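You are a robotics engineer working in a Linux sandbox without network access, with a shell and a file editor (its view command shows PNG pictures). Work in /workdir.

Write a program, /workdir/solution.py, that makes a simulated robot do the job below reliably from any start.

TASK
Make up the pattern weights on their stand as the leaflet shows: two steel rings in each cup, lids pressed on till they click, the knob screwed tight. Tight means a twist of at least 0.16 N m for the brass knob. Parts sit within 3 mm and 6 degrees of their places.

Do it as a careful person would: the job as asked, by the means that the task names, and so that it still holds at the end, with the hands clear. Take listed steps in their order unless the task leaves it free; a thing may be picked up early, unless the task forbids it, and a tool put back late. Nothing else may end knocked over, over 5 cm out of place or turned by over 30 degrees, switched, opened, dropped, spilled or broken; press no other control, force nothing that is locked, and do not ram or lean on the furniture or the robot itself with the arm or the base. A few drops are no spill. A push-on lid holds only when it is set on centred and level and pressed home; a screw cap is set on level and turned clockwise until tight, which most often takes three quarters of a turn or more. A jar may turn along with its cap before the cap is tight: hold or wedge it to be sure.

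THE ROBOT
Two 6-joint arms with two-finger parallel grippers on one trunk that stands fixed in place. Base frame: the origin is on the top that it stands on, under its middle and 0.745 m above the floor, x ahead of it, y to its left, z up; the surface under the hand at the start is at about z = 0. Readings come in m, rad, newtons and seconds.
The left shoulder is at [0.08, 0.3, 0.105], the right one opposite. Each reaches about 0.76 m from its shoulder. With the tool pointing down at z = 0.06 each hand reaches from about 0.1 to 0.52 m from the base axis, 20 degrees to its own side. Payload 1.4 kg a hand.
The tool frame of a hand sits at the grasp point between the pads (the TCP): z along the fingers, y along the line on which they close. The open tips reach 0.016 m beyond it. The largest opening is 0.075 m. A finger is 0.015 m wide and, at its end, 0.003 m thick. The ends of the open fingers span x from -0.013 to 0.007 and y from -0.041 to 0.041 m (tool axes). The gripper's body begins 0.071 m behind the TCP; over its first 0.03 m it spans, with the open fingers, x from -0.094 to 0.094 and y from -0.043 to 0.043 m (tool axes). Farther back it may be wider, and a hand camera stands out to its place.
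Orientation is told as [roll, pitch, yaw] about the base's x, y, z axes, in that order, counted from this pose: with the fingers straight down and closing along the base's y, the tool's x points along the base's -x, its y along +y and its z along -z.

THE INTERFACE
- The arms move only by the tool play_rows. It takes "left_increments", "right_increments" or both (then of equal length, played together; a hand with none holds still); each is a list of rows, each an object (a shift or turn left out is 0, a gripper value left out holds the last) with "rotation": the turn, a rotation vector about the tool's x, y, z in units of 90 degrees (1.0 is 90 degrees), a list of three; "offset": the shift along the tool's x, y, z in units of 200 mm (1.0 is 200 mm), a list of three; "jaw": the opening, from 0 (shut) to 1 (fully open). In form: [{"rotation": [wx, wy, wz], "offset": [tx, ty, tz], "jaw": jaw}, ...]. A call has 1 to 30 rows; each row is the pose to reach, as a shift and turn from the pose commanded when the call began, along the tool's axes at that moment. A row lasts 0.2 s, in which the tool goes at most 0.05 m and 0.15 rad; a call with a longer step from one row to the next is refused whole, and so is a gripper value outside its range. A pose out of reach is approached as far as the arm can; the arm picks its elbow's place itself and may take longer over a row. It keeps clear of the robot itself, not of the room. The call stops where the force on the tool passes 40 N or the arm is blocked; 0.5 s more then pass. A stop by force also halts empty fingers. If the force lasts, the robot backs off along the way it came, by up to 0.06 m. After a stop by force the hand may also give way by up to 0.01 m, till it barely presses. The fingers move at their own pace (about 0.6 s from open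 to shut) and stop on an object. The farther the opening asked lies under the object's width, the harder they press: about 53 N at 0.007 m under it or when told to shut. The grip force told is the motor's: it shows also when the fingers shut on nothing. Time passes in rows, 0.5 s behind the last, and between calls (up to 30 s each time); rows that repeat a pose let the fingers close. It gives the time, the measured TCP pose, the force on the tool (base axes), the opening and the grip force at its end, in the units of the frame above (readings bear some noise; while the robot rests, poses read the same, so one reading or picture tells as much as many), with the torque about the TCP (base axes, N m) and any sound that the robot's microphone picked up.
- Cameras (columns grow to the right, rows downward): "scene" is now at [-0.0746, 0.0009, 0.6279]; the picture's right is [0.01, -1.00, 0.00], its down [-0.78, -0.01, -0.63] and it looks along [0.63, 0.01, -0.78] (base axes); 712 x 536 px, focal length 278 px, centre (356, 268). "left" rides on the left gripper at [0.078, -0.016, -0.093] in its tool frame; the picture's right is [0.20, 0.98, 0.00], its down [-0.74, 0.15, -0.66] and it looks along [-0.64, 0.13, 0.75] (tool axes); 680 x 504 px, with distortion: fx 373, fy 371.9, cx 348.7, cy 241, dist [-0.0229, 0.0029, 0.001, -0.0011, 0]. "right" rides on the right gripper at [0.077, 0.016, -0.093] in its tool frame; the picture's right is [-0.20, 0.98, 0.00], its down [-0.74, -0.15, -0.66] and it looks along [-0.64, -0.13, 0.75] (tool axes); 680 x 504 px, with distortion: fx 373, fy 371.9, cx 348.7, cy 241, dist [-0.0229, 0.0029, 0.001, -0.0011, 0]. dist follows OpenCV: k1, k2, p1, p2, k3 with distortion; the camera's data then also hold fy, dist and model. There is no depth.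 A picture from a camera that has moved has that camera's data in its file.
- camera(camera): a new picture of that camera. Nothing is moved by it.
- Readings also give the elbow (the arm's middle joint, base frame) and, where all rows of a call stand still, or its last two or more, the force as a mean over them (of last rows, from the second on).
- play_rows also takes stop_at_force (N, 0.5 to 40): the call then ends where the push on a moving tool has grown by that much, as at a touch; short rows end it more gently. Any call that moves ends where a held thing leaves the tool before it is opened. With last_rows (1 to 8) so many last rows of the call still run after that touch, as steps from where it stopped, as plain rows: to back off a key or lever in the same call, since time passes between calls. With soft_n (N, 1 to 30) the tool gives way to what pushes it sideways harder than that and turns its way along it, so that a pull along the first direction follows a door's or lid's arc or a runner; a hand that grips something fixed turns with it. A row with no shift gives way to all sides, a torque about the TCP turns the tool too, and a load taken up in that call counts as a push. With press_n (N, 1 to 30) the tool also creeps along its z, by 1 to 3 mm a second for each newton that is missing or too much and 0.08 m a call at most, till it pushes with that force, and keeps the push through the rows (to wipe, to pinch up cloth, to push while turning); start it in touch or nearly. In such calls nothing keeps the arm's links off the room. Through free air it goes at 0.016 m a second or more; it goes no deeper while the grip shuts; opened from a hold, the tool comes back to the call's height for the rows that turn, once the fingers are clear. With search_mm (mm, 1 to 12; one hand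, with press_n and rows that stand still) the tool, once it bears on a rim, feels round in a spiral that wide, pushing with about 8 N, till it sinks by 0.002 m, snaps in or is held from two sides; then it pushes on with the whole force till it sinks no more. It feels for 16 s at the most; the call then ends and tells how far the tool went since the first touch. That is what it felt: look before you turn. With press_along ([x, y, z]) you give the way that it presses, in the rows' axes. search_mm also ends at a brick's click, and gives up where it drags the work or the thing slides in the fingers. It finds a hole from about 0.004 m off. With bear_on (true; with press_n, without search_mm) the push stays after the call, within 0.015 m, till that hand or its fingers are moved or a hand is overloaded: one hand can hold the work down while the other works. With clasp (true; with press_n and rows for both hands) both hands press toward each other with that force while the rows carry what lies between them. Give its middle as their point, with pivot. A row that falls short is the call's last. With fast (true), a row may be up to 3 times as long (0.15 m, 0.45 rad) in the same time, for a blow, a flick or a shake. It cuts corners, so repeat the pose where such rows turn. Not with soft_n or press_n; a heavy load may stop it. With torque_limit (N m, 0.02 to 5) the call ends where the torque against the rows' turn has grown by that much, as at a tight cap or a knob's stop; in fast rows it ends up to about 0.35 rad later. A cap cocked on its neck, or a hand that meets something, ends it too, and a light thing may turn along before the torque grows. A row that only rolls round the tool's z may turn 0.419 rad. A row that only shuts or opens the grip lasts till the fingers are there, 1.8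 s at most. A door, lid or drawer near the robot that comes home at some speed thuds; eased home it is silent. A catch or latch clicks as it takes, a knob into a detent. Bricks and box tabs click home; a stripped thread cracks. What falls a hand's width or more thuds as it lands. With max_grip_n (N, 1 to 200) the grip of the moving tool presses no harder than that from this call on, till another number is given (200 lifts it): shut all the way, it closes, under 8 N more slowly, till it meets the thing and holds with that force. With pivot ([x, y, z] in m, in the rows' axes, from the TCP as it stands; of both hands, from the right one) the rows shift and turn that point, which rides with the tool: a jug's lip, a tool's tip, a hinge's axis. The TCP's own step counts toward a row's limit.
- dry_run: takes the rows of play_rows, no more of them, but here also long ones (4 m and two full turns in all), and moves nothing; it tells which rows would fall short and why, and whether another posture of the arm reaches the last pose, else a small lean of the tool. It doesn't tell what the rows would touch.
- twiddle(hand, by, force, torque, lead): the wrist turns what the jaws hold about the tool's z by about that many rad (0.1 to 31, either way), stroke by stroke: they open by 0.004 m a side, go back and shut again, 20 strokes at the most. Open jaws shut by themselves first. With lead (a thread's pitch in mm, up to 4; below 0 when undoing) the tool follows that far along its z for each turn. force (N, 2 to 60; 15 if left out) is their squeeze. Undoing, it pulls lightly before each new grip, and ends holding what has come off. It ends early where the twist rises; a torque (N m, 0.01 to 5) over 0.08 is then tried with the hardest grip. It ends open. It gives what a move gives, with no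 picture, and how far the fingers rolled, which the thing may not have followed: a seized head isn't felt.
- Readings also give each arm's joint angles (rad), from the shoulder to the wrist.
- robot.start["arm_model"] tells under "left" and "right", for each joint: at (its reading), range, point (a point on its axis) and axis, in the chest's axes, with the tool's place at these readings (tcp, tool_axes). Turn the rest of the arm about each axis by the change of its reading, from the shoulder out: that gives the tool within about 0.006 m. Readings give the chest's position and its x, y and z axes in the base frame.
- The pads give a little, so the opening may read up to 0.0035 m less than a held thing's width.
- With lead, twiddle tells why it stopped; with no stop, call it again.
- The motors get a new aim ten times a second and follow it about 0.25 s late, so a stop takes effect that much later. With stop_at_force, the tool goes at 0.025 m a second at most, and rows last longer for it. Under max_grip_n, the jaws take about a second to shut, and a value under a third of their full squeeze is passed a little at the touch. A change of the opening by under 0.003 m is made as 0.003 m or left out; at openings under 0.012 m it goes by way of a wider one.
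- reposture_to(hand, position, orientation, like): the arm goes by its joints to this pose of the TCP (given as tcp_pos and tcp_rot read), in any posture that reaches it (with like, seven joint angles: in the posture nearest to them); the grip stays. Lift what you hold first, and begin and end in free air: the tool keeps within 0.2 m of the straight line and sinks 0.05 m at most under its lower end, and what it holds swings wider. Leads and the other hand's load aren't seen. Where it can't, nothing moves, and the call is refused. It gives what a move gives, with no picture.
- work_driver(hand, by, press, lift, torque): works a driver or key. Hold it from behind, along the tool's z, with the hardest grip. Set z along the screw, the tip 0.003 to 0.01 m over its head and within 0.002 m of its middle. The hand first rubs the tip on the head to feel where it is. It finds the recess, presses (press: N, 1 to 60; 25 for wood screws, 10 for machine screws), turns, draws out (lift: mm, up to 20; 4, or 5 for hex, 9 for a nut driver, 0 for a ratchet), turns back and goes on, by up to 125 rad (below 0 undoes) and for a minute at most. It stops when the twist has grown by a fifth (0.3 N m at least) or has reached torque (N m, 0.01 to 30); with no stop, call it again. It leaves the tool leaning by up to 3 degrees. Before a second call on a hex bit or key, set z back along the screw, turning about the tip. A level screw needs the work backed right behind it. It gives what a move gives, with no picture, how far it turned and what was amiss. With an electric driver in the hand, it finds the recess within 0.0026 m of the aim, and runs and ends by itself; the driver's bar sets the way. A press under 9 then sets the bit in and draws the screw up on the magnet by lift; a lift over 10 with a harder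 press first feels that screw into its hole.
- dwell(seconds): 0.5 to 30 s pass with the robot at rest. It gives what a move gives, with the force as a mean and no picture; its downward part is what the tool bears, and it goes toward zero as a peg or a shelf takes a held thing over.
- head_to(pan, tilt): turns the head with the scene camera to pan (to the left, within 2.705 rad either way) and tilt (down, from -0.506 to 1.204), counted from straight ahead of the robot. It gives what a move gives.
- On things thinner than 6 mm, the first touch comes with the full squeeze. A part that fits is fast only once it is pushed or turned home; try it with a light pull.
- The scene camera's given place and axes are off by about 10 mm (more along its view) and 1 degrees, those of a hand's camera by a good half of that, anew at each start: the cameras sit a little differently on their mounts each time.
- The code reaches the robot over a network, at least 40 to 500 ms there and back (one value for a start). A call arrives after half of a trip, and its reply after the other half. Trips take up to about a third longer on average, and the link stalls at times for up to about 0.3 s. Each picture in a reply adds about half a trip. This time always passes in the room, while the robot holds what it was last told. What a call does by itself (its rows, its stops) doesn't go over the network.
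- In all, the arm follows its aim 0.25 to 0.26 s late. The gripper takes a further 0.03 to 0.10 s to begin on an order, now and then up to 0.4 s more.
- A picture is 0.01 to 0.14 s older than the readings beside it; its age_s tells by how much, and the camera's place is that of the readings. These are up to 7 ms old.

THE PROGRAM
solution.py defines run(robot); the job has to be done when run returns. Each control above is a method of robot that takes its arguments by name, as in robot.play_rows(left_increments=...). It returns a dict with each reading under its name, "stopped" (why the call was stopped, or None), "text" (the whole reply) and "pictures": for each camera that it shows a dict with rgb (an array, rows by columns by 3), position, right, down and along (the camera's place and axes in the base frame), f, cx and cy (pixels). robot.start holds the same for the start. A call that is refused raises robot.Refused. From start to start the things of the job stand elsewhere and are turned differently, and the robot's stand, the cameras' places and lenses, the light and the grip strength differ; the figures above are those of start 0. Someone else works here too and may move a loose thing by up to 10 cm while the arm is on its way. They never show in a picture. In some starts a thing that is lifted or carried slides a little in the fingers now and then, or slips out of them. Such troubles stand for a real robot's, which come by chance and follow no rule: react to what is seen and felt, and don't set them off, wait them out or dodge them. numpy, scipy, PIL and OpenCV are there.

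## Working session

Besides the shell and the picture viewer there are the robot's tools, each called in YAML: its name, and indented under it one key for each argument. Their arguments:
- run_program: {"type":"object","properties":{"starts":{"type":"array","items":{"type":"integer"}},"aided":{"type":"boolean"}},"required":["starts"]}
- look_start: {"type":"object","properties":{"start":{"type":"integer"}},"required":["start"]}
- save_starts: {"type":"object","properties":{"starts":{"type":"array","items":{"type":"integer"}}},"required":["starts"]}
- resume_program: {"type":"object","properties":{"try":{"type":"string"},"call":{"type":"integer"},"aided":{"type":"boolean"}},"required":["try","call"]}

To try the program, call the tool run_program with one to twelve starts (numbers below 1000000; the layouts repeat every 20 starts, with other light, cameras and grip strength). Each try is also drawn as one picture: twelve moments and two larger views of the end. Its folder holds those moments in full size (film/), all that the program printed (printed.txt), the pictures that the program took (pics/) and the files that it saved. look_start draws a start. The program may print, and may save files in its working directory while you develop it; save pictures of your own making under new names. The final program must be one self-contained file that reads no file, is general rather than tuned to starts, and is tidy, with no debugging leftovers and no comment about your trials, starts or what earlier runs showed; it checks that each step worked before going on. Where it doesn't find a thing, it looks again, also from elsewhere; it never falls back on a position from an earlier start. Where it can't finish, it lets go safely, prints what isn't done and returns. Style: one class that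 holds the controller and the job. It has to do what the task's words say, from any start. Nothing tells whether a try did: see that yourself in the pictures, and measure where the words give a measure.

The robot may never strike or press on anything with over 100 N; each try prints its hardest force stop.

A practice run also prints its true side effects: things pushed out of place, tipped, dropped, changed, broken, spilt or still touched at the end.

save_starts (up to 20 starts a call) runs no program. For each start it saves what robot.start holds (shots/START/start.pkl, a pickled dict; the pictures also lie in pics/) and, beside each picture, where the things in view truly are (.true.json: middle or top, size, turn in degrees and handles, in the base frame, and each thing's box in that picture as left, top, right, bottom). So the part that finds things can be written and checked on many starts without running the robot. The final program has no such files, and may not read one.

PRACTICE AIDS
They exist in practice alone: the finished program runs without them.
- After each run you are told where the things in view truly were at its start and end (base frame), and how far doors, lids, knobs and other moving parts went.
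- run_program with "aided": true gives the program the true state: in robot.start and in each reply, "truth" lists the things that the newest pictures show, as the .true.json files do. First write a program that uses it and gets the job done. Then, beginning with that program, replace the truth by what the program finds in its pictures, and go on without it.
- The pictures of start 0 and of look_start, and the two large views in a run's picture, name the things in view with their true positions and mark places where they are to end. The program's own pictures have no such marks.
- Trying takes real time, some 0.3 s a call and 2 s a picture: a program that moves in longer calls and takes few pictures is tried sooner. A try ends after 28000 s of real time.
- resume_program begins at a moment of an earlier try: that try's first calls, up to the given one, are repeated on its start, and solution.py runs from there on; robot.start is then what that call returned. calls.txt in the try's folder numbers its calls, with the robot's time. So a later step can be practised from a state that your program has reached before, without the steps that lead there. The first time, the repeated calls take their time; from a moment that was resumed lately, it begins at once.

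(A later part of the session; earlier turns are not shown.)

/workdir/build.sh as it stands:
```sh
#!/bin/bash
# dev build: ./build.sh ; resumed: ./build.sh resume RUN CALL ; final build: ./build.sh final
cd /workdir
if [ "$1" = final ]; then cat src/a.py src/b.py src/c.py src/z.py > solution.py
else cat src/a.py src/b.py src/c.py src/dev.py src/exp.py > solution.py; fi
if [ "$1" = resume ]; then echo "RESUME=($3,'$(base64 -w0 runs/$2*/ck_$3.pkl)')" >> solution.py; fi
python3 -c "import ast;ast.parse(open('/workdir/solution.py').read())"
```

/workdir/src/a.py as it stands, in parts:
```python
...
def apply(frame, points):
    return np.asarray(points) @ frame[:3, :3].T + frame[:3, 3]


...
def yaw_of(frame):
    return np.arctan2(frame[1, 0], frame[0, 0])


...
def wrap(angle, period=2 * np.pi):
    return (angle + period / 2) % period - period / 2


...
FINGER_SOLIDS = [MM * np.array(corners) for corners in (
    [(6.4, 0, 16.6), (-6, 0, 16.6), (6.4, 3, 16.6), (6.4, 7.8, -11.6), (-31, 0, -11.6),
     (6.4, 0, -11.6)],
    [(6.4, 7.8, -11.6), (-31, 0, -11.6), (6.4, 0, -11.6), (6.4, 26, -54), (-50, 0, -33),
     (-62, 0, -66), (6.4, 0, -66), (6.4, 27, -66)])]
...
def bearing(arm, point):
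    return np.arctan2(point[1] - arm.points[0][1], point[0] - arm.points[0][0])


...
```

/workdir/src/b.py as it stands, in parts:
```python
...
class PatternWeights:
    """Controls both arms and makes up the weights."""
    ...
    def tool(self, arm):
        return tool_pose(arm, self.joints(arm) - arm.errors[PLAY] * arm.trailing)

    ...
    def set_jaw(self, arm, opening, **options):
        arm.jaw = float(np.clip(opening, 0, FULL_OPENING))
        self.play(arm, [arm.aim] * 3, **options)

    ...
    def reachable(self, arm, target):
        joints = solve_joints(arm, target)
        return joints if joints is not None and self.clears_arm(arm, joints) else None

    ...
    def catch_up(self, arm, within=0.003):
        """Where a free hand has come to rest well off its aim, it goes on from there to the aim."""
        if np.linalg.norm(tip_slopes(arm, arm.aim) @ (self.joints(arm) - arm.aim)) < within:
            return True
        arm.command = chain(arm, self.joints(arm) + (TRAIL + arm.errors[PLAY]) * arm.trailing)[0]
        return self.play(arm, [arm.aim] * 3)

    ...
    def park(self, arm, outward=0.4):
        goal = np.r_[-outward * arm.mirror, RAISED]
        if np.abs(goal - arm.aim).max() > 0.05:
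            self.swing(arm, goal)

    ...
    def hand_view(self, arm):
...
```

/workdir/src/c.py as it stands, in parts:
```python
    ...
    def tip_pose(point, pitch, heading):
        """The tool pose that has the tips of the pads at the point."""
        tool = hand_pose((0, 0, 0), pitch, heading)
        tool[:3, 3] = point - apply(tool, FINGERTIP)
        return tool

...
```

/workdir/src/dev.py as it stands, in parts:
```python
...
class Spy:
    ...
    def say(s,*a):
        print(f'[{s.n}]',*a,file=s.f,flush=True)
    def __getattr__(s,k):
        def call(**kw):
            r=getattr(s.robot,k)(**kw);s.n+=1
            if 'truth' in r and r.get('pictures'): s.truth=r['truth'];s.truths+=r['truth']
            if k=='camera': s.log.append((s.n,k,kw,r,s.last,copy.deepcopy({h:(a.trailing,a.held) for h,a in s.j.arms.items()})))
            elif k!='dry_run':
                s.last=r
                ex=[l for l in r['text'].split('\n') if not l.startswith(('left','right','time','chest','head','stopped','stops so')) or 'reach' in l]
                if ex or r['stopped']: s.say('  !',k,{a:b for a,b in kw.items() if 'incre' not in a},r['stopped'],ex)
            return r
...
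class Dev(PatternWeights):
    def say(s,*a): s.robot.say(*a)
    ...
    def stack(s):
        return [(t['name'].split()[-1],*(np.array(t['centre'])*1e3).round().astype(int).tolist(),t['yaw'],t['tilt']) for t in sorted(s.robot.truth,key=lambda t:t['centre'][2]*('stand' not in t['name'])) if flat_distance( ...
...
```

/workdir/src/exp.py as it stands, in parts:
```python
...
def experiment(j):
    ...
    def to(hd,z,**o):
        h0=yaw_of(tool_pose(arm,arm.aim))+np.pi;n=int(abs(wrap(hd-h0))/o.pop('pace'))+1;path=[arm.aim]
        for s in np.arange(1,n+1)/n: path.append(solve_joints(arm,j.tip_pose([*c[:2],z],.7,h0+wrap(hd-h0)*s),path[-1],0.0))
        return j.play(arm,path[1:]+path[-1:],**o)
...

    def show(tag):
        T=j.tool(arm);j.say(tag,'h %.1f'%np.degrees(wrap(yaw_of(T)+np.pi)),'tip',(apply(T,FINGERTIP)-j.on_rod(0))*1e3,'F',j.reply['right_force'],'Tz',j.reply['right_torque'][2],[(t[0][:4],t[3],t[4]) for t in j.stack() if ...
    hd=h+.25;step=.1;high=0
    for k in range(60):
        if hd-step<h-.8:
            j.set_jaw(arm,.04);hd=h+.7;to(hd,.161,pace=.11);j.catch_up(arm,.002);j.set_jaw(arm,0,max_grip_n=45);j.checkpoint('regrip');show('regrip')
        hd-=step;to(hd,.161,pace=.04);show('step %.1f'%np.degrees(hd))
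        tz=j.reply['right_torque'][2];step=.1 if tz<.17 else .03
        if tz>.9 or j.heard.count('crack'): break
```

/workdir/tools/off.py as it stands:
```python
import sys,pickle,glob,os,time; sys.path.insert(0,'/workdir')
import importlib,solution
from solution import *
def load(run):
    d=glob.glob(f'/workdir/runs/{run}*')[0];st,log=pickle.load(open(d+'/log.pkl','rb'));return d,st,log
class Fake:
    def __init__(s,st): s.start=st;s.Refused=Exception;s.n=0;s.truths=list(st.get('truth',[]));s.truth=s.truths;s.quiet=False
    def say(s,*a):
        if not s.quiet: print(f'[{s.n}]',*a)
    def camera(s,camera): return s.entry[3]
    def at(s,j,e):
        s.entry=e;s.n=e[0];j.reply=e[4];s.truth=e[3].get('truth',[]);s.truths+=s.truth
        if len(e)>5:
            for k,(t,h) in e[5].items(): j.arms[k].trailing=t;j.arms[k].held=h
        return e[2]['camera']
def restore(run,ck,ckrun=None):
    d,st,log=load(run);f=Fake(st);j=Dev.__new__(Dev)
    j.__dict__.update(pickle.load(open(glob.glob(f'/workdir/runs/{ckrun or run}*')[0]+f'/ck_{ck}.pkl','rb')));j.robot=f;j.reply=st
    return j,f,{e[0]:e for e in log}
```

```bash
cd /workdir && cat runs/029_start17/log.txt | tr -d "'(),"| sed 's/stan 83/S/;s/cup [0-9]* //g;s/pinc 143/P/;s/knob/K/' | cut -c1-150
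```

```text
[572] step 68.6 h 68.6 tip [  2.    0.8 161.6] F [1.7 0.2 1.9] Tz 0.08 [S -78.0 162.0 164.0 162.0 P -24.0 K 165 -123.0]
[573] step 62.8 h 62.7 tip [  2.1   0.8 161.5] F [2.4 0.5 0.8] Tz 0.09 [S -78.0 162.0 164.0 162.0 P -24.0 K 165 -123.0]
[574] step 57.1 h 57.5 tip [  2.5   0.8 161.4] F [1.0 -0.7 -1.3] Tz 0.13 [S -78.0 162.0 164.0 162.0 P -24.0 K 165 -123.0]
[575] step 51.4 h 51.8 tip [  2.3   0.7 161.7] F [0.8 -0.2 -2.4] Tz 0.01 [S -78.0 162.0 164.0 162.0 P -24.0 K 165 -123.0]
[576] step 45.6 h 46.1 tip [  2.4   0.3 161.9] F [1.5 -1.8 -2.0] Tz 0.12 [S -78.0 162.0 164.0 162.0 P -24.0 K 165 -123.0]
[577] step 39.9 h 40.2 tip [  1.9  -0.3 162. ] F [0.6 -1.2 -0.1] Tz 0.05 [S -78.0 162.0 164.0 162.0 P -24.0 K 165 -123.0]
[578] step 34.2 h 33.4 tip [  3.1   0.6 162.1] F [2.7 -0.4 0.6] Tz -0.06 [S -78.0 162.0 164.0 162.0 P -24.0 K 165 -123.0]
[579] step 28.5 h 28.7 tip [  3.6   0.4 161.7] F [2.6 -1.6 -0.1] Tz 0.12 [S -78.0 162.0 164.0 162.0 P -24.0 K 165 -123.0]
[580] step 22.7 h 22.9 tip [  3.7   0.1 161.8] F [0.4 -1.1 -1.0] Tz 0.12 [S -78.0 162.0 164.0 162.0 P -24.0 K 165 -123.0]
[581] step 17.0 h 17.4 tip [  3.5  -0.2 161.6] F [1.6 -1.1 0.2] Tz 0.12 [S -78.0 162.0 164.0 162.0 P -24.0 K 165 -123.0]
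[584] checkpoint regrip 1729.8
[584] regrip h 99.6 tip [  1.5   0.6 162. ] F [-1.6 -0.3 0.8] Tz -0.02 [S -78.0 162.0 164.0 162.0 P -24.0 K 165 -123.0]
[585] step 94.3 h 94.2 tip [  0.9   1.9 161.9] F [2.3 1.9 0.9] Tz -0.01 [S -78.0 162.0 164.0 162.0 P -24.0 K 165 -123.0]
[586] step 88.6 h 89.0 tip [  1.    2.7 161.7] F [1.6 1.4 1.2] Tz 0.09 [S -78.0 162.0 164.0 162.0 P -24.0 K 165 -123.0]
[587] step 82.9 h 83.6 tip [  1.6   2.8 161.7] F [1.4 1.1 2.3] Tz 0.07 [S -78.0 162.0 164.0 162.0 P -24.0 K 165 -123.0]
[588] step 77.2 h 77.9 tip [  2.1   2.7 161.8] F [0.6 1.2 0.9] Tz 0.1 [S -78.0 162.0 164.0 162.0 P -24.0 K 165 -123.0]
[589] step 71.4 h 72.6 tip [  2.3   2.5 161.5] F [1.6 1.2 0.5] Tz 0.16 [S -78.0 162.0 164.0 162.0 P -24.0 K 165 -123.0]
[590] step 65.7 h 66.5 tip [  3.    2.3 161.7] F [2.3 2.6 0.1] Tz 0.13 [S -78.0 162.0 164.0 162.0 P -24.0 K 165 -123.0]
[591] step 60.0 h 60.9 tip [  3.2   2.1 161.7] F [2.1 2.4 -0.8] Tz 0.16 [S -78.0 162.0 164.0 162.0 P -24.0 K 165 -123.0]
[592] step 54.2 h 55.0 tip [  3.3   1.9 161.7] F [1.6 0.5 -2.1] Tz 0.15 [S -78.0 162.0 164.0 162.0 P -24.0 K 165 -123.0]
[593] step 48.5 h 49.3 tip [  3.5   1.8 162. ] F [0.5 -0.5 -3.3] Tz 0.15 [S -78.0 162.0 164.0 162.0 P -24.0 K 165 -123.0]
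[594] step 42.8 h 43.5 tip [  3.6   1.5 161.9] F [0.3 -1.0 0.0] Tz 0.15 [S -78.0 162.0 164.0 162.0 P -24.0 K 165 -123.0]
[595] step 37.1 h 37.9 tip [  3.7   1.4 162. ] F [2.8 -0.8 0.9] Tz 0.24 [S -78.0 162.0 164.0 162.0 P -24.0 K 165 -123.0]
[596] step 35.3 h 35.9 tip [  3.7   1.2 162.1] F [1.9 -0.6 -0.2] Tz 0.14 [S -78.0 162.0 164.0 162.0 P -24.0 K 165 -123.0]
[597] step 29.6 h 30.5 tip [  3.8   0.7 161.8] F [2.0 -0.3 -0.2] Tz 0.17 [S -78.0 162.0 164.0 162.0 P -24.0 K 165 -123.0]
[598] step 27.9 h 28.5 tip [  3.8   0.7 161.9] F [1.0 -1.0 0.7] Tz 0.13 [S -78.0 162.0 164.0 162.0 P -24.0 K 165 -123.0]
[599] step 22.2 h 23.0 tip [  3.8   0.8 161.6] F [2.0 -1.4 -0.3] Tz 0.18 [S -78.0 162.0 164.0 162.0 P -24.0 K 165 -123.0]
[600] step 20.4 h 21.0 tip [  3.8   0.5 161.7] F [1.9 -1.9 -0.3] Tz 0.13 [S -78.0 162.0 164.0 162.0 P -24.0 K 165 -123.0]
[601] step 14.7 h 15.7 tip [  4.    0.1 161.7] F [1.8 -1.4 0.5] Tz 0.16 [S -78.0 162.0 164.0 162.0 P -24.0 K 165 -123.0]
[604] checkpoint regrip 1766.9
[604] regrip h 99.7 tip [  1.8   0.3 161.6] F [-0.2 -0.5 0.1] Tz -0.04 [S -78.0 162.0 164.0 162.0 P -24.0 K 165 -123.0]
[605] step 94.3 h 94.0 tip [  1.2   1.8 161.2] F [2.0 2.4 1.1] Tz -0.04 [S -78.0 162.0 164.0 162.0 P -24.0 K 165 -123.0]
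[606] step 88.6 h 89.5 tip [  1.2   2.  161.2] F [2.1 1.6 1.4] Tz 0.12 [S -78.0 162.0 164.0 162.0 P -24.0 K 165 -123.0]
[607] step 82.9 h 84.4 tip [  1.6   2.2 161.3] F [0.9 1.4 1.7] Tz 0.2 [S -78.0 162.0 164.0 162.0 P -24.0 K 165 -123.0]
[608] step 81.2 h 82.3 tip [  1.7   2.2 161.2] F [1.7 0.2 1.9] Tz 0.15 [S -78.0 162.0 164.0 162.0 P -24.0 K 165 -123.0]
[609]   ! play_rows {} None [heard: pop]
[609] step 75.4 h 75.9 tip [  1.9   2.2 161.2] F [1.8 0.3 1.3] Tz 0.09 [S -78.0 162.0 164.0 162.0 P -24.0 K 165 -123.0]
[610] step 69.7 h 70.0 tip [  2.3   1.8 161. ] F [1.6 0.8 1.6] Tz 0.1 [S -78.0 162.0 164.0 162.0 P -24.0 K 165 -123.0]
[611] step 64.0 h 64.1 tip [  2.6   1.6 161.1] F [1.8 1.1 1.0] Tz 0.1 [S -78.0 162.0 164.0 162.0 P -24.0 K 165 -123.0]
[612] step 58.3 h 58.6 tip [  2.9   1.7 161. ] F [1.6 1.7 -0.6] Tz 0.11 [S -78.0 162.0 164.0 162.0 P -24.0 K 165 -123.0]
[613] step 52.5 h 52.5 tip [  2.7   1.8 161.4] F [1.7 -0.6 -2.8] Tz 0.1 [S -78.0 162.0 164.0 162.0 P -24.0 K 165 -123.0]
[614] step 46.8 h 47.1 tip [  3.    1.5 161.4] F [1.4 0.4 -2.6] Tz 0.11 [S -78.0 162.0 164.0 162.0 P -24.0 K 165 -123.0]
[615] step 41.1 h 41.2 tip [  3.4   1.3 161.4] F [1.6 -1.4 -3.2] Tz 0.09 [S -78.0 162.0 164.0 162.0 P -24.0 K 165 -123.0]
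[616] step 35.3 h 35.5 tip [  3.5   0.7 161.5] F [0.4 -1.5 -0.3] Tz 0.11 [S -78.0 162.0 164.0 162.0 P -24.0 K 165 -123.0]
[617] step 29.6 h 29.2 tip [  3.6   0.6 161.3] F [1.5 -2.0 -0.2] Tz 0.1 [S -78.0 162.0 164.0 162.0 P -24.0 K 165 -123.0]
[618] step 23.9 h 23.6 tip [  3.4   0.1 161. ] F [2.1 -2.3 -0.2] Tz 0.07 [S -78.0 162.0 164.0 162.0 P -24.0 K 165 -123.0]
[619] step 18.1 h 18.0 tip [  3.4   0.  161. ] F [2.6 -2.9 0.0] Tz 0.09 [S -78.0 162.0 164.0 162.0 P -24.0 K 165 -123.0]
[620]   ! play_rows {} None [heard: snap]
[622] checkpoint regrip 1802.1
[622] regrip h 99.8 tip [  1.2   0.9 162.5] F [0.5 0.9 0.8] Tz -0.02 [S -78.0 162.0 164.0 162.0 P -24.0 K 165 -123.0]
[623] step 94.3 h 94.3 tip [  0.9   2.3 162.2] F [2.1 0.6 1.8] Tz 0.02 [S -78.0 162.0 164.0 162.0 P -24.0 K 165 -123.0]
[624] step 88.6 h 89.7 tip [  1.2   2.8 162.2] F [1.2 1.1 1.2] Tz 0.14 [S -78.0 162.0 164.0 162.0 P -24.0 K 165 -123.0]
[625] step 82.9 h 84.5 tip [  1.6   2.6 162. ] F [1.3 1.1 0.3] Tz 0.16 [S -78.0 162.0 164.0 162.0 P -24.0 K 165 -123.0]
[626] step 77.2 h 78.8 tip [  1.9   2.6 162. ] F [2.2 1.7 1.6] Tz 0.22 [S -78.0 162.0 164.0 162.0 P -24.0 K 165 -123.0]
[627] step 75.4 h 77.3 tip [  2.1   2.7 162.1] F [2.6 1.3 0.5] Tz 0.26 [S -78.0 162.0 164.0 162.0 P -24.0 K 165 -123.0]
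[628] step 73.7 h 75.5 tip [  2.1   2.6 161.9] F [1.7 1.6 1.9] Tz 0.26 [S -78.0 162.0 164.0 162.0 P -24.0 K 165 -123.0]
[629] step 72.0 h 73.8 tip [  2.3   2.6 161.9] F [1.6 2.6 0.6] Tz 0.28 [S -78.0 162.0 164.0 162.0 P -24.0 K 165 -123.0]
[630] step 70.3 h 71.9 tip [  2.4   2.7 161.9] F [1.8 0.0 2.1] Tz 0.29 [S -78.0 162.0 164.0 162.0 P -24.0 K 165 -123.0]
[631] step 68.6 h 70.4 tip [  2.4   2.8 161.9] F [1.6 1.4 1.5] Tz 0.29 [S -78.0 162.0 164.0 162.0 P -24.0 K 165 -123.0]
[632] step 66.8 h 68.5 tip [  2.6   2.9 161.7] F [2.3 1.4 0.1] Tz 0.34 [S -78.0 162.0 164.0 162.0 P -24.0 K 165 -123.0]
[633] step 65.1 h 67.3 tip [  2.8   2.7 161.7] F [2.9 1.6 -1.2] Tz 0.32 [S -78.0 162.0 164.0 162.0 P -24.0 K 165 -123.0]
[634] step 63.4 h 65.5 tip [  2.9   2.6 161.7] F [3.8 1.6 -1.0] Tz 0.34 [S -78.0 162.0 164.0 162.0 P -24.0 K 165 -123.0]
[635] step 61.7 h 63.9 tip [  3.    2.6 161.8] F [2.4 2.0 0.9] Tz 0.39 [S -78.0 162.0 164.0 162.0 P -24.0 K 165 -123.0]
[636] step 60.0 h 61.9 tip [  3.    2.4 161.7] F [2.7 1.3 -0.6] Tz 0.36 [S -78.0 162.0 164.0 162.0 P -24.0 K 165 -123.0]
[637] step 58.3 h 60.1 tip [  3.    2.2 161.6] F [3.1 -0.6 -2.6] Tz 0.4 [S -78.0 162.0 164.0 162.0 P -24.0 K 165 -123.0]
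[638] step 56.5 h 58.6 tip [  3.1   2.  161.8] F [2.3 0.1 -0.7] Tz 0.37 [S -78.0 162.0 164.0 162.0 P -24.0 K 165 -123.0]
[639] step 54.8 h 56.4 tip [  3.    2.  161.7] F [2.7 -1.1 -3.6] Tz 0.41 [S -78.0 162.0 164.0 162.0 P -24.0 K 165 -123.0]
[640] step 53.1 h 54.9 tip [  3.2   2.1 161.8] F [2.5 -0.7 -2.6] Tz 0.37 [S -78.0 162.0 164.0 162.0 P -24.0 K 165 -123.0]
[640] end 1828.8 323.3710036277771
```

```bash
cd /workdir
python3 - <<'E'
p='src/dev.py';s=open(p).read()
s=s.replace("if 'truth' in r and r.get('pictures'): s.truth=r['truth'];s.truths+=r['truth']","if 'truth' in r: s.truth=r['truth'];s.truths+=r['truth']*bool(r.get('pictures'))")
open(p,'w').write(s)
p='src/exp.py';s=open(p).read()
s=s[:s.index("    def show(tag)")]+'''
    def show(tag):
        T=j.tool(arm);j.say(tag,'h %.1f'%np.degrees(wrap(yaw_of(T)+np.pi)),'Tz',j.reply['right_torque'][2],' '.join('%s%d:%d'%(t[0][0],t[3],t[4]) for t in j.stack()))
    hd=h+.7;show('start');left=j.arms['left']
    j.hand_view(left)
    for k in range(14):
        hd-=.1;to(hd,.161,pace=.04);show('step')
    j.hand_view(left)
    j.set_jaw(arm,.04);show('open');j.hand_view(left)
'''
open(p,'w').write(s)
E
./build.sh resume 029 604
```

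```text
(no output)
```

resume_program:
  try: "029_start17"
  call: 604
  aided: true

```text
start 17: the program ran to its end; ended at 1797 s after 19 calls; force stops 0; side effects: none; picture: runs/030_start17/film.png
truly, at the start (base frame, m): weight stand middle [0.338, 0.038, 0.083], turned -100.0 degrees; weight cup middle [0.267, 0.246, 0.018], turned -81.0 degrees; steel ring middle [0.271, -0.152, 0.009], turned -97.0 degrees; steel ring middle [0.366, -0.164, 0.009], turned -97.0 degrees; steel ring middle [0.263, -0.224, 0.009], turned -97.0 degrees; steel ring middle [0.357, -0.235, 0.009], turned -97.0 degrees; weight cup middle [0.252, 0.337, 0.018], turned -81.0 degrees; steel ring middle [0.254, -0.295, 0.009], turned -97.0 degrees; steel ring middle [0.348, -0.307, 0.009], turned -97.0 degrees; ring pincushion middle [0.34, -0.375, 0.018], turned -97.0 degrees; weight lid middle [0.35, 0.353, 0.012], turned -81.0 degrees; weight lid middle [0.366, 0.262, 0.012], turned -81.0 degrees; weight lid middle [0.335, 0.444, 0.012], turned -81.0 degrees; brass knob middle [0.246, -0.364, 0.015], turned -97.0 degrees; cup tray middle [0.301, 0.345, 0.007], turned -81.0 degrees; ring tray middle [0.308, -0.263, 0.007], turned -97.0 degrees
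truly, at the end (base frame, m): weight stand middle [0.259, 0.035, 0.083], turned -78.0 degrees; weight cup middle [0.259, 0.035, 0.037], turned 147.0 degrees; weight cup middle [0.258, 0.035, 0.072], turned 147.0 degrees; weight cup middle [0.259, 0.035, 0.107], turned 143.0 degrees; ring pincushion middle [0.259, 0.035, 0.142], turned -64.0 degrees; weight lid middle [0.259, 0.035, 0.052], turned -153.0 degrees; weight lid middle [0.258, 0.035, 0.087], turned -154.0 degrees; weight lid middle [0.259, 0.035, 0.123], turned -157.0 degrees; brass knob middle [0.259, 0.035, 0.165], turned 56.0 degrees; cup tray middle [0.301, 0.345, 0.007], turned -81.0 degrees; pattern weight set leaflet middle [0.566, 0.048, 0.133], turned -86.0 degrees; ring tray middle [0.309, -0.263, 0.007], turned -97.0 degrees
```

```bash
cd /workdir && cat runs/030_start17/log.txt | cut -c1-200; ls runs/030_start17/pics runs/027_start17/pics; python3 - <<'E'
import cv2,glob,numpy as np
fs=sorted(glob.glob('runs/027_start17/pics/*left.png'))[-2:-1]+sorted(glob.glob('runs/030_start17/pics/*left.png'))[-3:]
print(fs)
cv2.imwrite('my/t.png',np.hstack([cv2.resize(cv2.imread(f)[::-1,::-1][230:490,290:420],None,fx=3,fy=3,interpolation=cv2.INTER_CUBIC) for f in fs]))
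E
```

```text
[605] start h 99.7 Tz -0.03 s83:-78 c37:149 l52:-151 c72:150 l87:-151 c108:147 l123:-153 p143:-55 k165:125
[607] step h 93.9 Tz -0.05 s83:-78 c37:149 l52:-151 c72:150 l87:-151 c108:147 l123:-153 p143:-54 k165:125
[608] step h 89.6 Tz 0.2 s83:-78 c37:149 l52:-151 c72:149 l87:-151 c108:146 l123:-153 p143:-55 k165:124
[609] step h 84.2 Tz 0.22 s83:-78 c37:148 l52:-152 c72:149 l87:-152 c108:145 l123:-154 p143:-57 k165:120
[610]   ! play_rows {} None ['heard: pop']
[610] step h 77.5 Tz 0.07 s83:-78 c37:148 l52:-152 c72:148 l87:-153 c107:144 l123:-155 p142:-59 k165:114
[611] step h 71.5 Tz 0.08 s83:-78 c37:148 l52:-152 c72:148 l87:-154 c107:143 l123:-156 p142:-60 k165:108
[612] step h 66.0 Tz 0.05 s83:-78 c37:148 l52:-152 c72:148 l87:-154 c107:143 l123:-156 p142:-60 k165:102
[613] step h 60.1 Tz 0.08 s83:-78 c37:148 l52:-152 c72:148 l87:-154 c107:143 l123:-156 p142:-61 k165:96
[614] step h 54.5 Tz 0.1 s83:-78 c37:148 l52:-152 c72:147 l87:-154 c107:143 l123:-156 p142:-61 k165:91
[615] step h 48.7 Tz 0.11 s83:-78 c37:148 l52:-152 c72:147 l87:-154 c107:143 l123:-157 p142:-62 k165:85
[616] step h 43.0 Tz 0.12 s83:-78 c37:148 l52:-153 c72:147 l87:-154 c107:143 l123:-157 p142:-62 k165:79
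[617] step h 37.2 Tz 0.1 s83:-78 c37:147 l52:-153 c72:147 l87:-154 c107:143 l123:-157 p142:-63 k165:73
[618] step h 31.3 Tz 0.1 s83:-78 c37:147 l52:-153 c72:147 l87:-154 c107:143 l123:-157 p142:-63 k165:67
[619] step h 25.5 Tz 0.12 s83:-78 c37:147 l52:-153 c72:147 l87:-154 c107:143 l123:-157 p142:-64 k165:61
[620] step h 19.8 Tz 0.11 s83:-78 c37:147 l52:-153 c72:147 l87:-154 c107:143 l123:-157 p142:-65 k165:56
[622]   ! play_rows {} None ['heard: snap']
[622] open h 20.2 Tz 0.0 s83:-78 c37:147 l52:-153 c72:147 l87:-154 c107:143 l123:-157 p142:-64 k165:56
[623] end 1796.5 74.51615643501282
runs/027_start17/pics:
589_left.json
589_left.png
638_left.json
638_left.png
639_right.json
639_right.png

runs/030_start17/pics:
681_left.json
681_left.png
682_left.json
682_left.png
698_left.json
698_left.png
700_left.json
700_left.png
['runs/027_start17/pics/589_left.png', 'runs/030_start17/pics/682_left.png', 'runs/030_start17/pics/698_left.png', 'runs/030_start17/pics/700_left.png']
```

View /workdir/my/t.png

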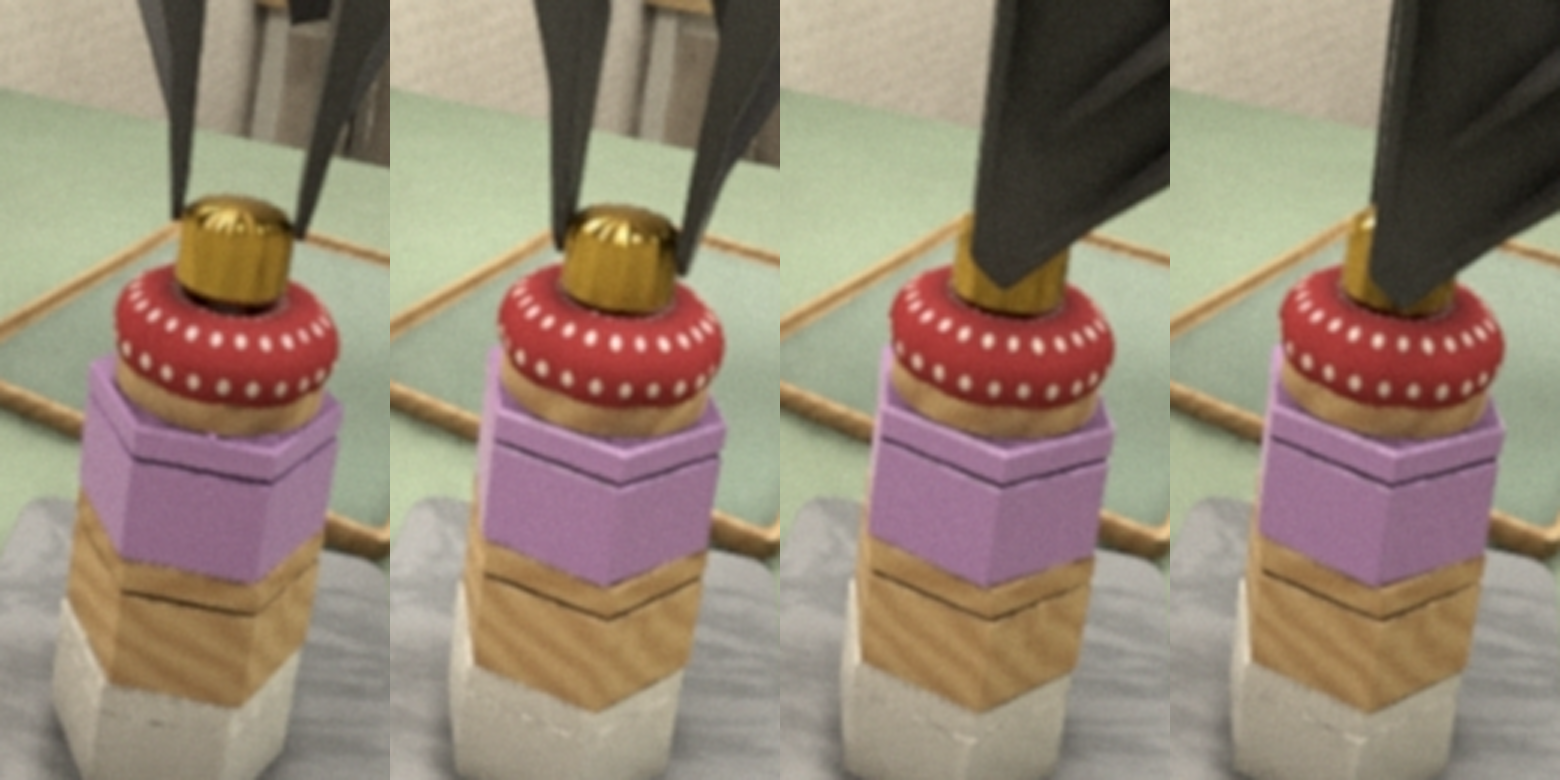

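```bash
cd /workdir && python3 - <<'E'
p='src/exp.py';s=open(p).read()
s=s[:s.index("    hd=h+.7;show('start')")]+'''
    j.hand_view(j.arms['left']);j.park(j.arms['left'])
    for grip,pace,ends in((25,.1,(.2,-.3,-.7)),(35,.1,(.2,-.3,-.7)),(45,.1,(.2,-.3,-.7)),(200,.1,(.2,-.3,-.7))):
        j.set_jaw(arm,.04);to(h+.7,.161,pace=.11);j.catch_up(arm,.002);j.set_jaw(arm,0,max_grip_n=grip);show('grip %s'%j.reply['right_gripper_force'])
        for e in ends: to(h+e,.161,pace=pace);show('turn')
    j.set_jaw(arm,.04);show('open')
'''
open(p,'w').write(s)
E
./build.sh resume 029 622
```

```text
(no output)
```

resume_program:
  try: "029_start17"
  call: 622
  aided: true

```text
start 17: the program ran to its end; ended at 1866 s after 28 calls; force stops 0; side effects: none; picture: runs/031_start17/film.png
truly, at the start (base frame, m): weight stand middle [0.338, 0.038, 0.083], turned -100.0 degrees; weight cup middle [0.267, 0.246, 0.018], turned -81.0 degrees; steel ring middle [0.271, -0.152, 0.009], turned -97.0 degrees; steel ring middle [0.366, -0.164, 0.009], turned -97.0 degrees; steel ring middle [0.263, -0.224, 0.009], turned -97.0 degrees; steel ring middle [0.357, -0.235, 0.009], turned -97.0 degrees; weight cup middle [0.252, 0.337, 0.018], turned -81.0 degrees; steel ring middle [0.254, -0.295, 0.009], turned -97.0 degrees; steel ring middle [0.348, -0.307, 0.009], turned -97.0 degrees; ring pincushion middle [0.34, -0.375, 0.018], turned -97.0 degrees; weight lid middle [0.35, 0.353, 0.012], turned -81.0 degrees; weight lid middle [0.366, 0.262, 0.012], turned -81.0 degrees; weight lid middle [0.335, 0.444, 0.012], turned -81.0 degrees; brass knob middle [0.246, -0.364, 0.015], turned -97.0 degrees; cup tray middle [0.301, 0.345, 0.007], turned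 -81.0 degrees; ring tray middle [0.308, -0.263, 0.007], turned -97.0 degrees
truly, at the end (base frame, m): weight stand middle [0.258, 0.034, 0.083], turned -79.0 degrees; weight cup middle [0.258, 0.034, 0.037], turned 144.0 degrees; weight cup middle [0.257, 0.034, 0.072], turned 144.0 degrees; weight cup middle [0.258, 0.034, 0.107], turned 140.0 degrees; ring pincushion middle [0.258, 0.034, 0.142], turned -77.0 degrees; weight lid middle [0.258, 0.034, 0.051], turned -156.0 degrees; weight lid middle [0.257, 0.034, 0.087], turned -156.0 degrees; weight lid middle [0.258, 0.034, 0.123], turned -161.0 degrees; brass knob middle [0.258, 0.034, 0.165], turned 19.0 degrees; cup tray middle [0.301, 0.345, 0.007], turned -81.0 degrees; pattern weight set leaflet middle [0.566, 0.048, 0.133], turned -86.0 degrees; ring tray middle [0.309, -0.263, 0.007], turned -97.0 degrees
```

```bash
cd /workdir && cat runs/031_start17/log.txt | cut -c1-200
```

```text
[628] grip 23.2 h 99.6 Tz -0.01 s83:-78 c37:147 l51:-153 c72:147 l87:-154 c107:143 l123:-158 p142:-67 k165:54
[629] turn h 72.7 Tz 0.23 s83:-78 c37:146 l51:-154 c72:146 l87:-154 c107:143 l123:-159 p142:-68 k165:47
[630] turn h 43.2 Tz 0.12 s83:-78 c37:146 l51:-154 c72:146 l87:-154 c107:143 l123:-159 p142:-69 k165:46
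[631]   ! play_rows {} stopped in row 5 (right hand): the held thing left the tool; the commanded pose is now the measured one []
[631] turn h 17.6 Tz 0.01 s83:-78 c37:146 l51:-154 c72:146 l87:-154 c107:143 l123:-159 p142:-69 k165:45
[634] grip 30.9 h 100.5 Tz 0.0 s83:-78 c37:146 l51:-154 c72:146 l87:-154 c107:143 l123:-159 p142:-69 k165:45
[635] turn h 73.6 Tz 0.3 s83:-78 c37:146 l51:-154 c72:146 l87:-154 c107:142 l123:-159 p142:-70 k165:41
[636] turn h 43.3 Tz 0.16 s83:-78 c37:146 l51:-154 c72:146 l87:-154 c107:142 l123:-159 p142:-71 k165:40
[637]   ! play_rows {} stopped in row 5 (right hand): the held thing left the tool; the commanded pose is now the measured one []
[637] turn h 17.8 Tz 0.01 s83:-78 c37:146 l51:-154 c72:146 l87:-154 c107:142 l123:-159 p142:-71 k165:38
[640] grip 40.2 h 99.9 Tz -0.05 s83:-78 c37:146 l51:-154 c72:146 l87:-154 c107:142 l123:-159 p142:-71 k165:38
[641] turn h 72.9 Tz 0.29 s83:-78 c37:146 l51:-154 c72:146 l87:-154 c107:142 l123:-159 p142:-72 k165:37
[642] turn h 42.7 Tz -0.02 s83:-78 c37:146 l51:-154 c72:146 l87:-155 c107:142 l123:-160 p142:-73 k165:34
[643]   ! play_rows {} stopped in row 5 (right hand): the held thing left the tool; the commanded pose is now the measured one []
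[643] turn h 17.3 Tz -0.08 s83:-78 c37:146 l51:-154 c72:146 l87:-155 c107:142 l123:-160 p142:-73 k165:33
[646] grip 59.2 h 100.1 Tz 0.14 s83:-78 c37:146 l51:-154 c72:146 l87:-155 c107:142 l123:-160 p142:-73 k165:33
[647] turn h 72.2 Tz 0.0 s83:-78 c37:146 l51:-154 c72:145 l87:-155 c107:141 l123:-160 p142:-75 k165:28
[648] turn h 45.6 Tz 0.46 s83:-79 c37:144 l51:-156 c72:144 l87:-156 c107:140 l123:-161 p142:-77 k165:19
[649] turn h 20.3 Tz 0.27 s83:-79 c37:144 l51:-156 c72:144 l87:-156 c107:140 l123:-161 p142:-77 k165:19
[650] open h 20.1 Tz -0.01 s83:-79 c37:144 l51:-156 c72:144 l87:-156 c107:140 l123:-161 p142:-77 k165:19
[650] end 1866.2 94.56011891365051
```

```bash
cd /workdir
cat > my/two.py <<'E'
import sys;sys.path.insert(0,'tools')
from off import *
from scipy.spatial import cKDTree
rng=np.random.default_rng(0)
def cloud(op):
    P=[]
    for s in FINGER_SOLIDS:
        w=rng.dirichlet(np.ones(len(s))*.15,1500)@s
        P+=[(w+[0,op/2,0])*[1,k,1] for k in(1,-1)]
    P.append(rng.uniform([-.094,-.055,-.101],[.01,.055,-.066],(4000,3)));P.append(rng.uniform([.0,-.035,-.12],[.098,.035,-.075],(2000,3)));P.append(rng.uniform([-.08,-.036,-.24],[-.008,.036,-.1],(3000,3)))
    return np.vstack(P)
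R=apply(PatternWeights.tip_pose(np.array([0,0,.161]),.7,0),cloud(.04));t=cKDTree(R)
for z in(.098,.108):
  for p in(.7,.85,1.0,1.2,1.4):
    print(z,p,[round(t.query(apply(PatternWeights.tip_pose(np.array([0,0,z]),p,-np.radians(a)),cloud(.056)))[0].min()*1e3) for a in(70,80,90,100,110,120,140,160,180)])
j,f,L=restore('023',442)
for sx,sy in((.259,.035),(.25,-.05),(.4,-.05),(.4,.15),(.25,.15),(.33,.05),(.18,.05),(.47,.05)):
    a=j.arms['left'];b=bearing(a,[sx,sy]);r=j.arms['right'];br=bearing(r,[sx,sy])
    def rg(a,b,z,p):
        ok=[round(np.degrees(b+d)) for d in np.arange(-1.6,1.6,.05) if j.reachable(a,j.tip_pose(np.array([sx,sy,z]),p,b+d)) is not None];return (ok[0],ok[-1]) if ok else None
    print(sx,sy,'L bearing %d'%np.degrees(b),[rg(a,b,.108,p) for p in(.85,1.0,1.2,1.4)],'R %d'%np.degrees(br),[rg(r,br,.161,p) for p in(.62,.7,.85)])
E
python3 my/two.py
```

```text
0.098 0.7 [0, 0, 0, 0, 0, 0, 0, 0, 0]
0.098 0.85 [0, 0, 0, 0, 0, 0, 0, 1, 1]
0.098 1.0 [0, 0, 0, 0, 1, 0, 1, 4, 8]
0.098 1.2 [1, 0, 1, 7, 12, 12, 12, 14, 18]
0.098 1.4 [9, 16, 21, 24, 23, 22, 23, 25, 29]
0.108 0.7 [0, 0, 0, 0, 0, 0, 0, 0, 0]
0.108 0.85 [0, 0, 0, 0, 0, 0, 0, 1, 0]
0.108 1.0 [0, 0, 0, 0, 0, 0, 1, 3, 7]
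0.108 1.2 [0, 0, 1, 5, 7, 9, 10, 10, 15]
0.108 1.4 [6, 10, 18, 19, 19, 18, 16, 19, 23]
0.259 0.035 L bearing -53 [(-128, 30), (-128, 24), (-125, 16), (-116, 7)] R 59 [(-12, 137), (-12, 137), (-12, 137)]
0.25 -0.05 L bearing -61 [(-119, 19), (-119, 16), (-119, 13), (-119, 4)] R 52 [(-22, 136), (-22, 133), (-19, 130)]
0.4 -0.05 L bearing -45 [(-120, 26), (-120, 29), (-117, 26), (-117, 23)] R 36 [(-32, 111), (-35, 111), (-35, 111)]
0.4 0.15 L bearing -23 [(-107, 59), (-104, 56), (-98, 51), (-90, 42)] R 52 [None, (30, 82), (10, 102)]
0.25 0.15 L bearing -38 [(-119, 42), (-110, 30), (-98, 19), (-87, 8)] R 67 [(13, 124), (10, 130), (4, 136)]
0.33 0.05 L bearing -42 [(-126, 40), (-123, 35), (-117, 29), (-109, 20)] R 52 [(-14, 124), (-16, 124), (-16, 127)]
0.18 0.05 L bearing -64 [(-116, 19), (-116, 10), (-116, -79), (-116, -79)] R 71 [(-3, 151), (-1, 151), (-1, 148)]
0.47 0.05 L bearing -31 [(-106, 43), (-106, 43), (-106, 40), (-103, 37)] R 40 [(12, 72), (-2, 86), (-14, 98)]
```

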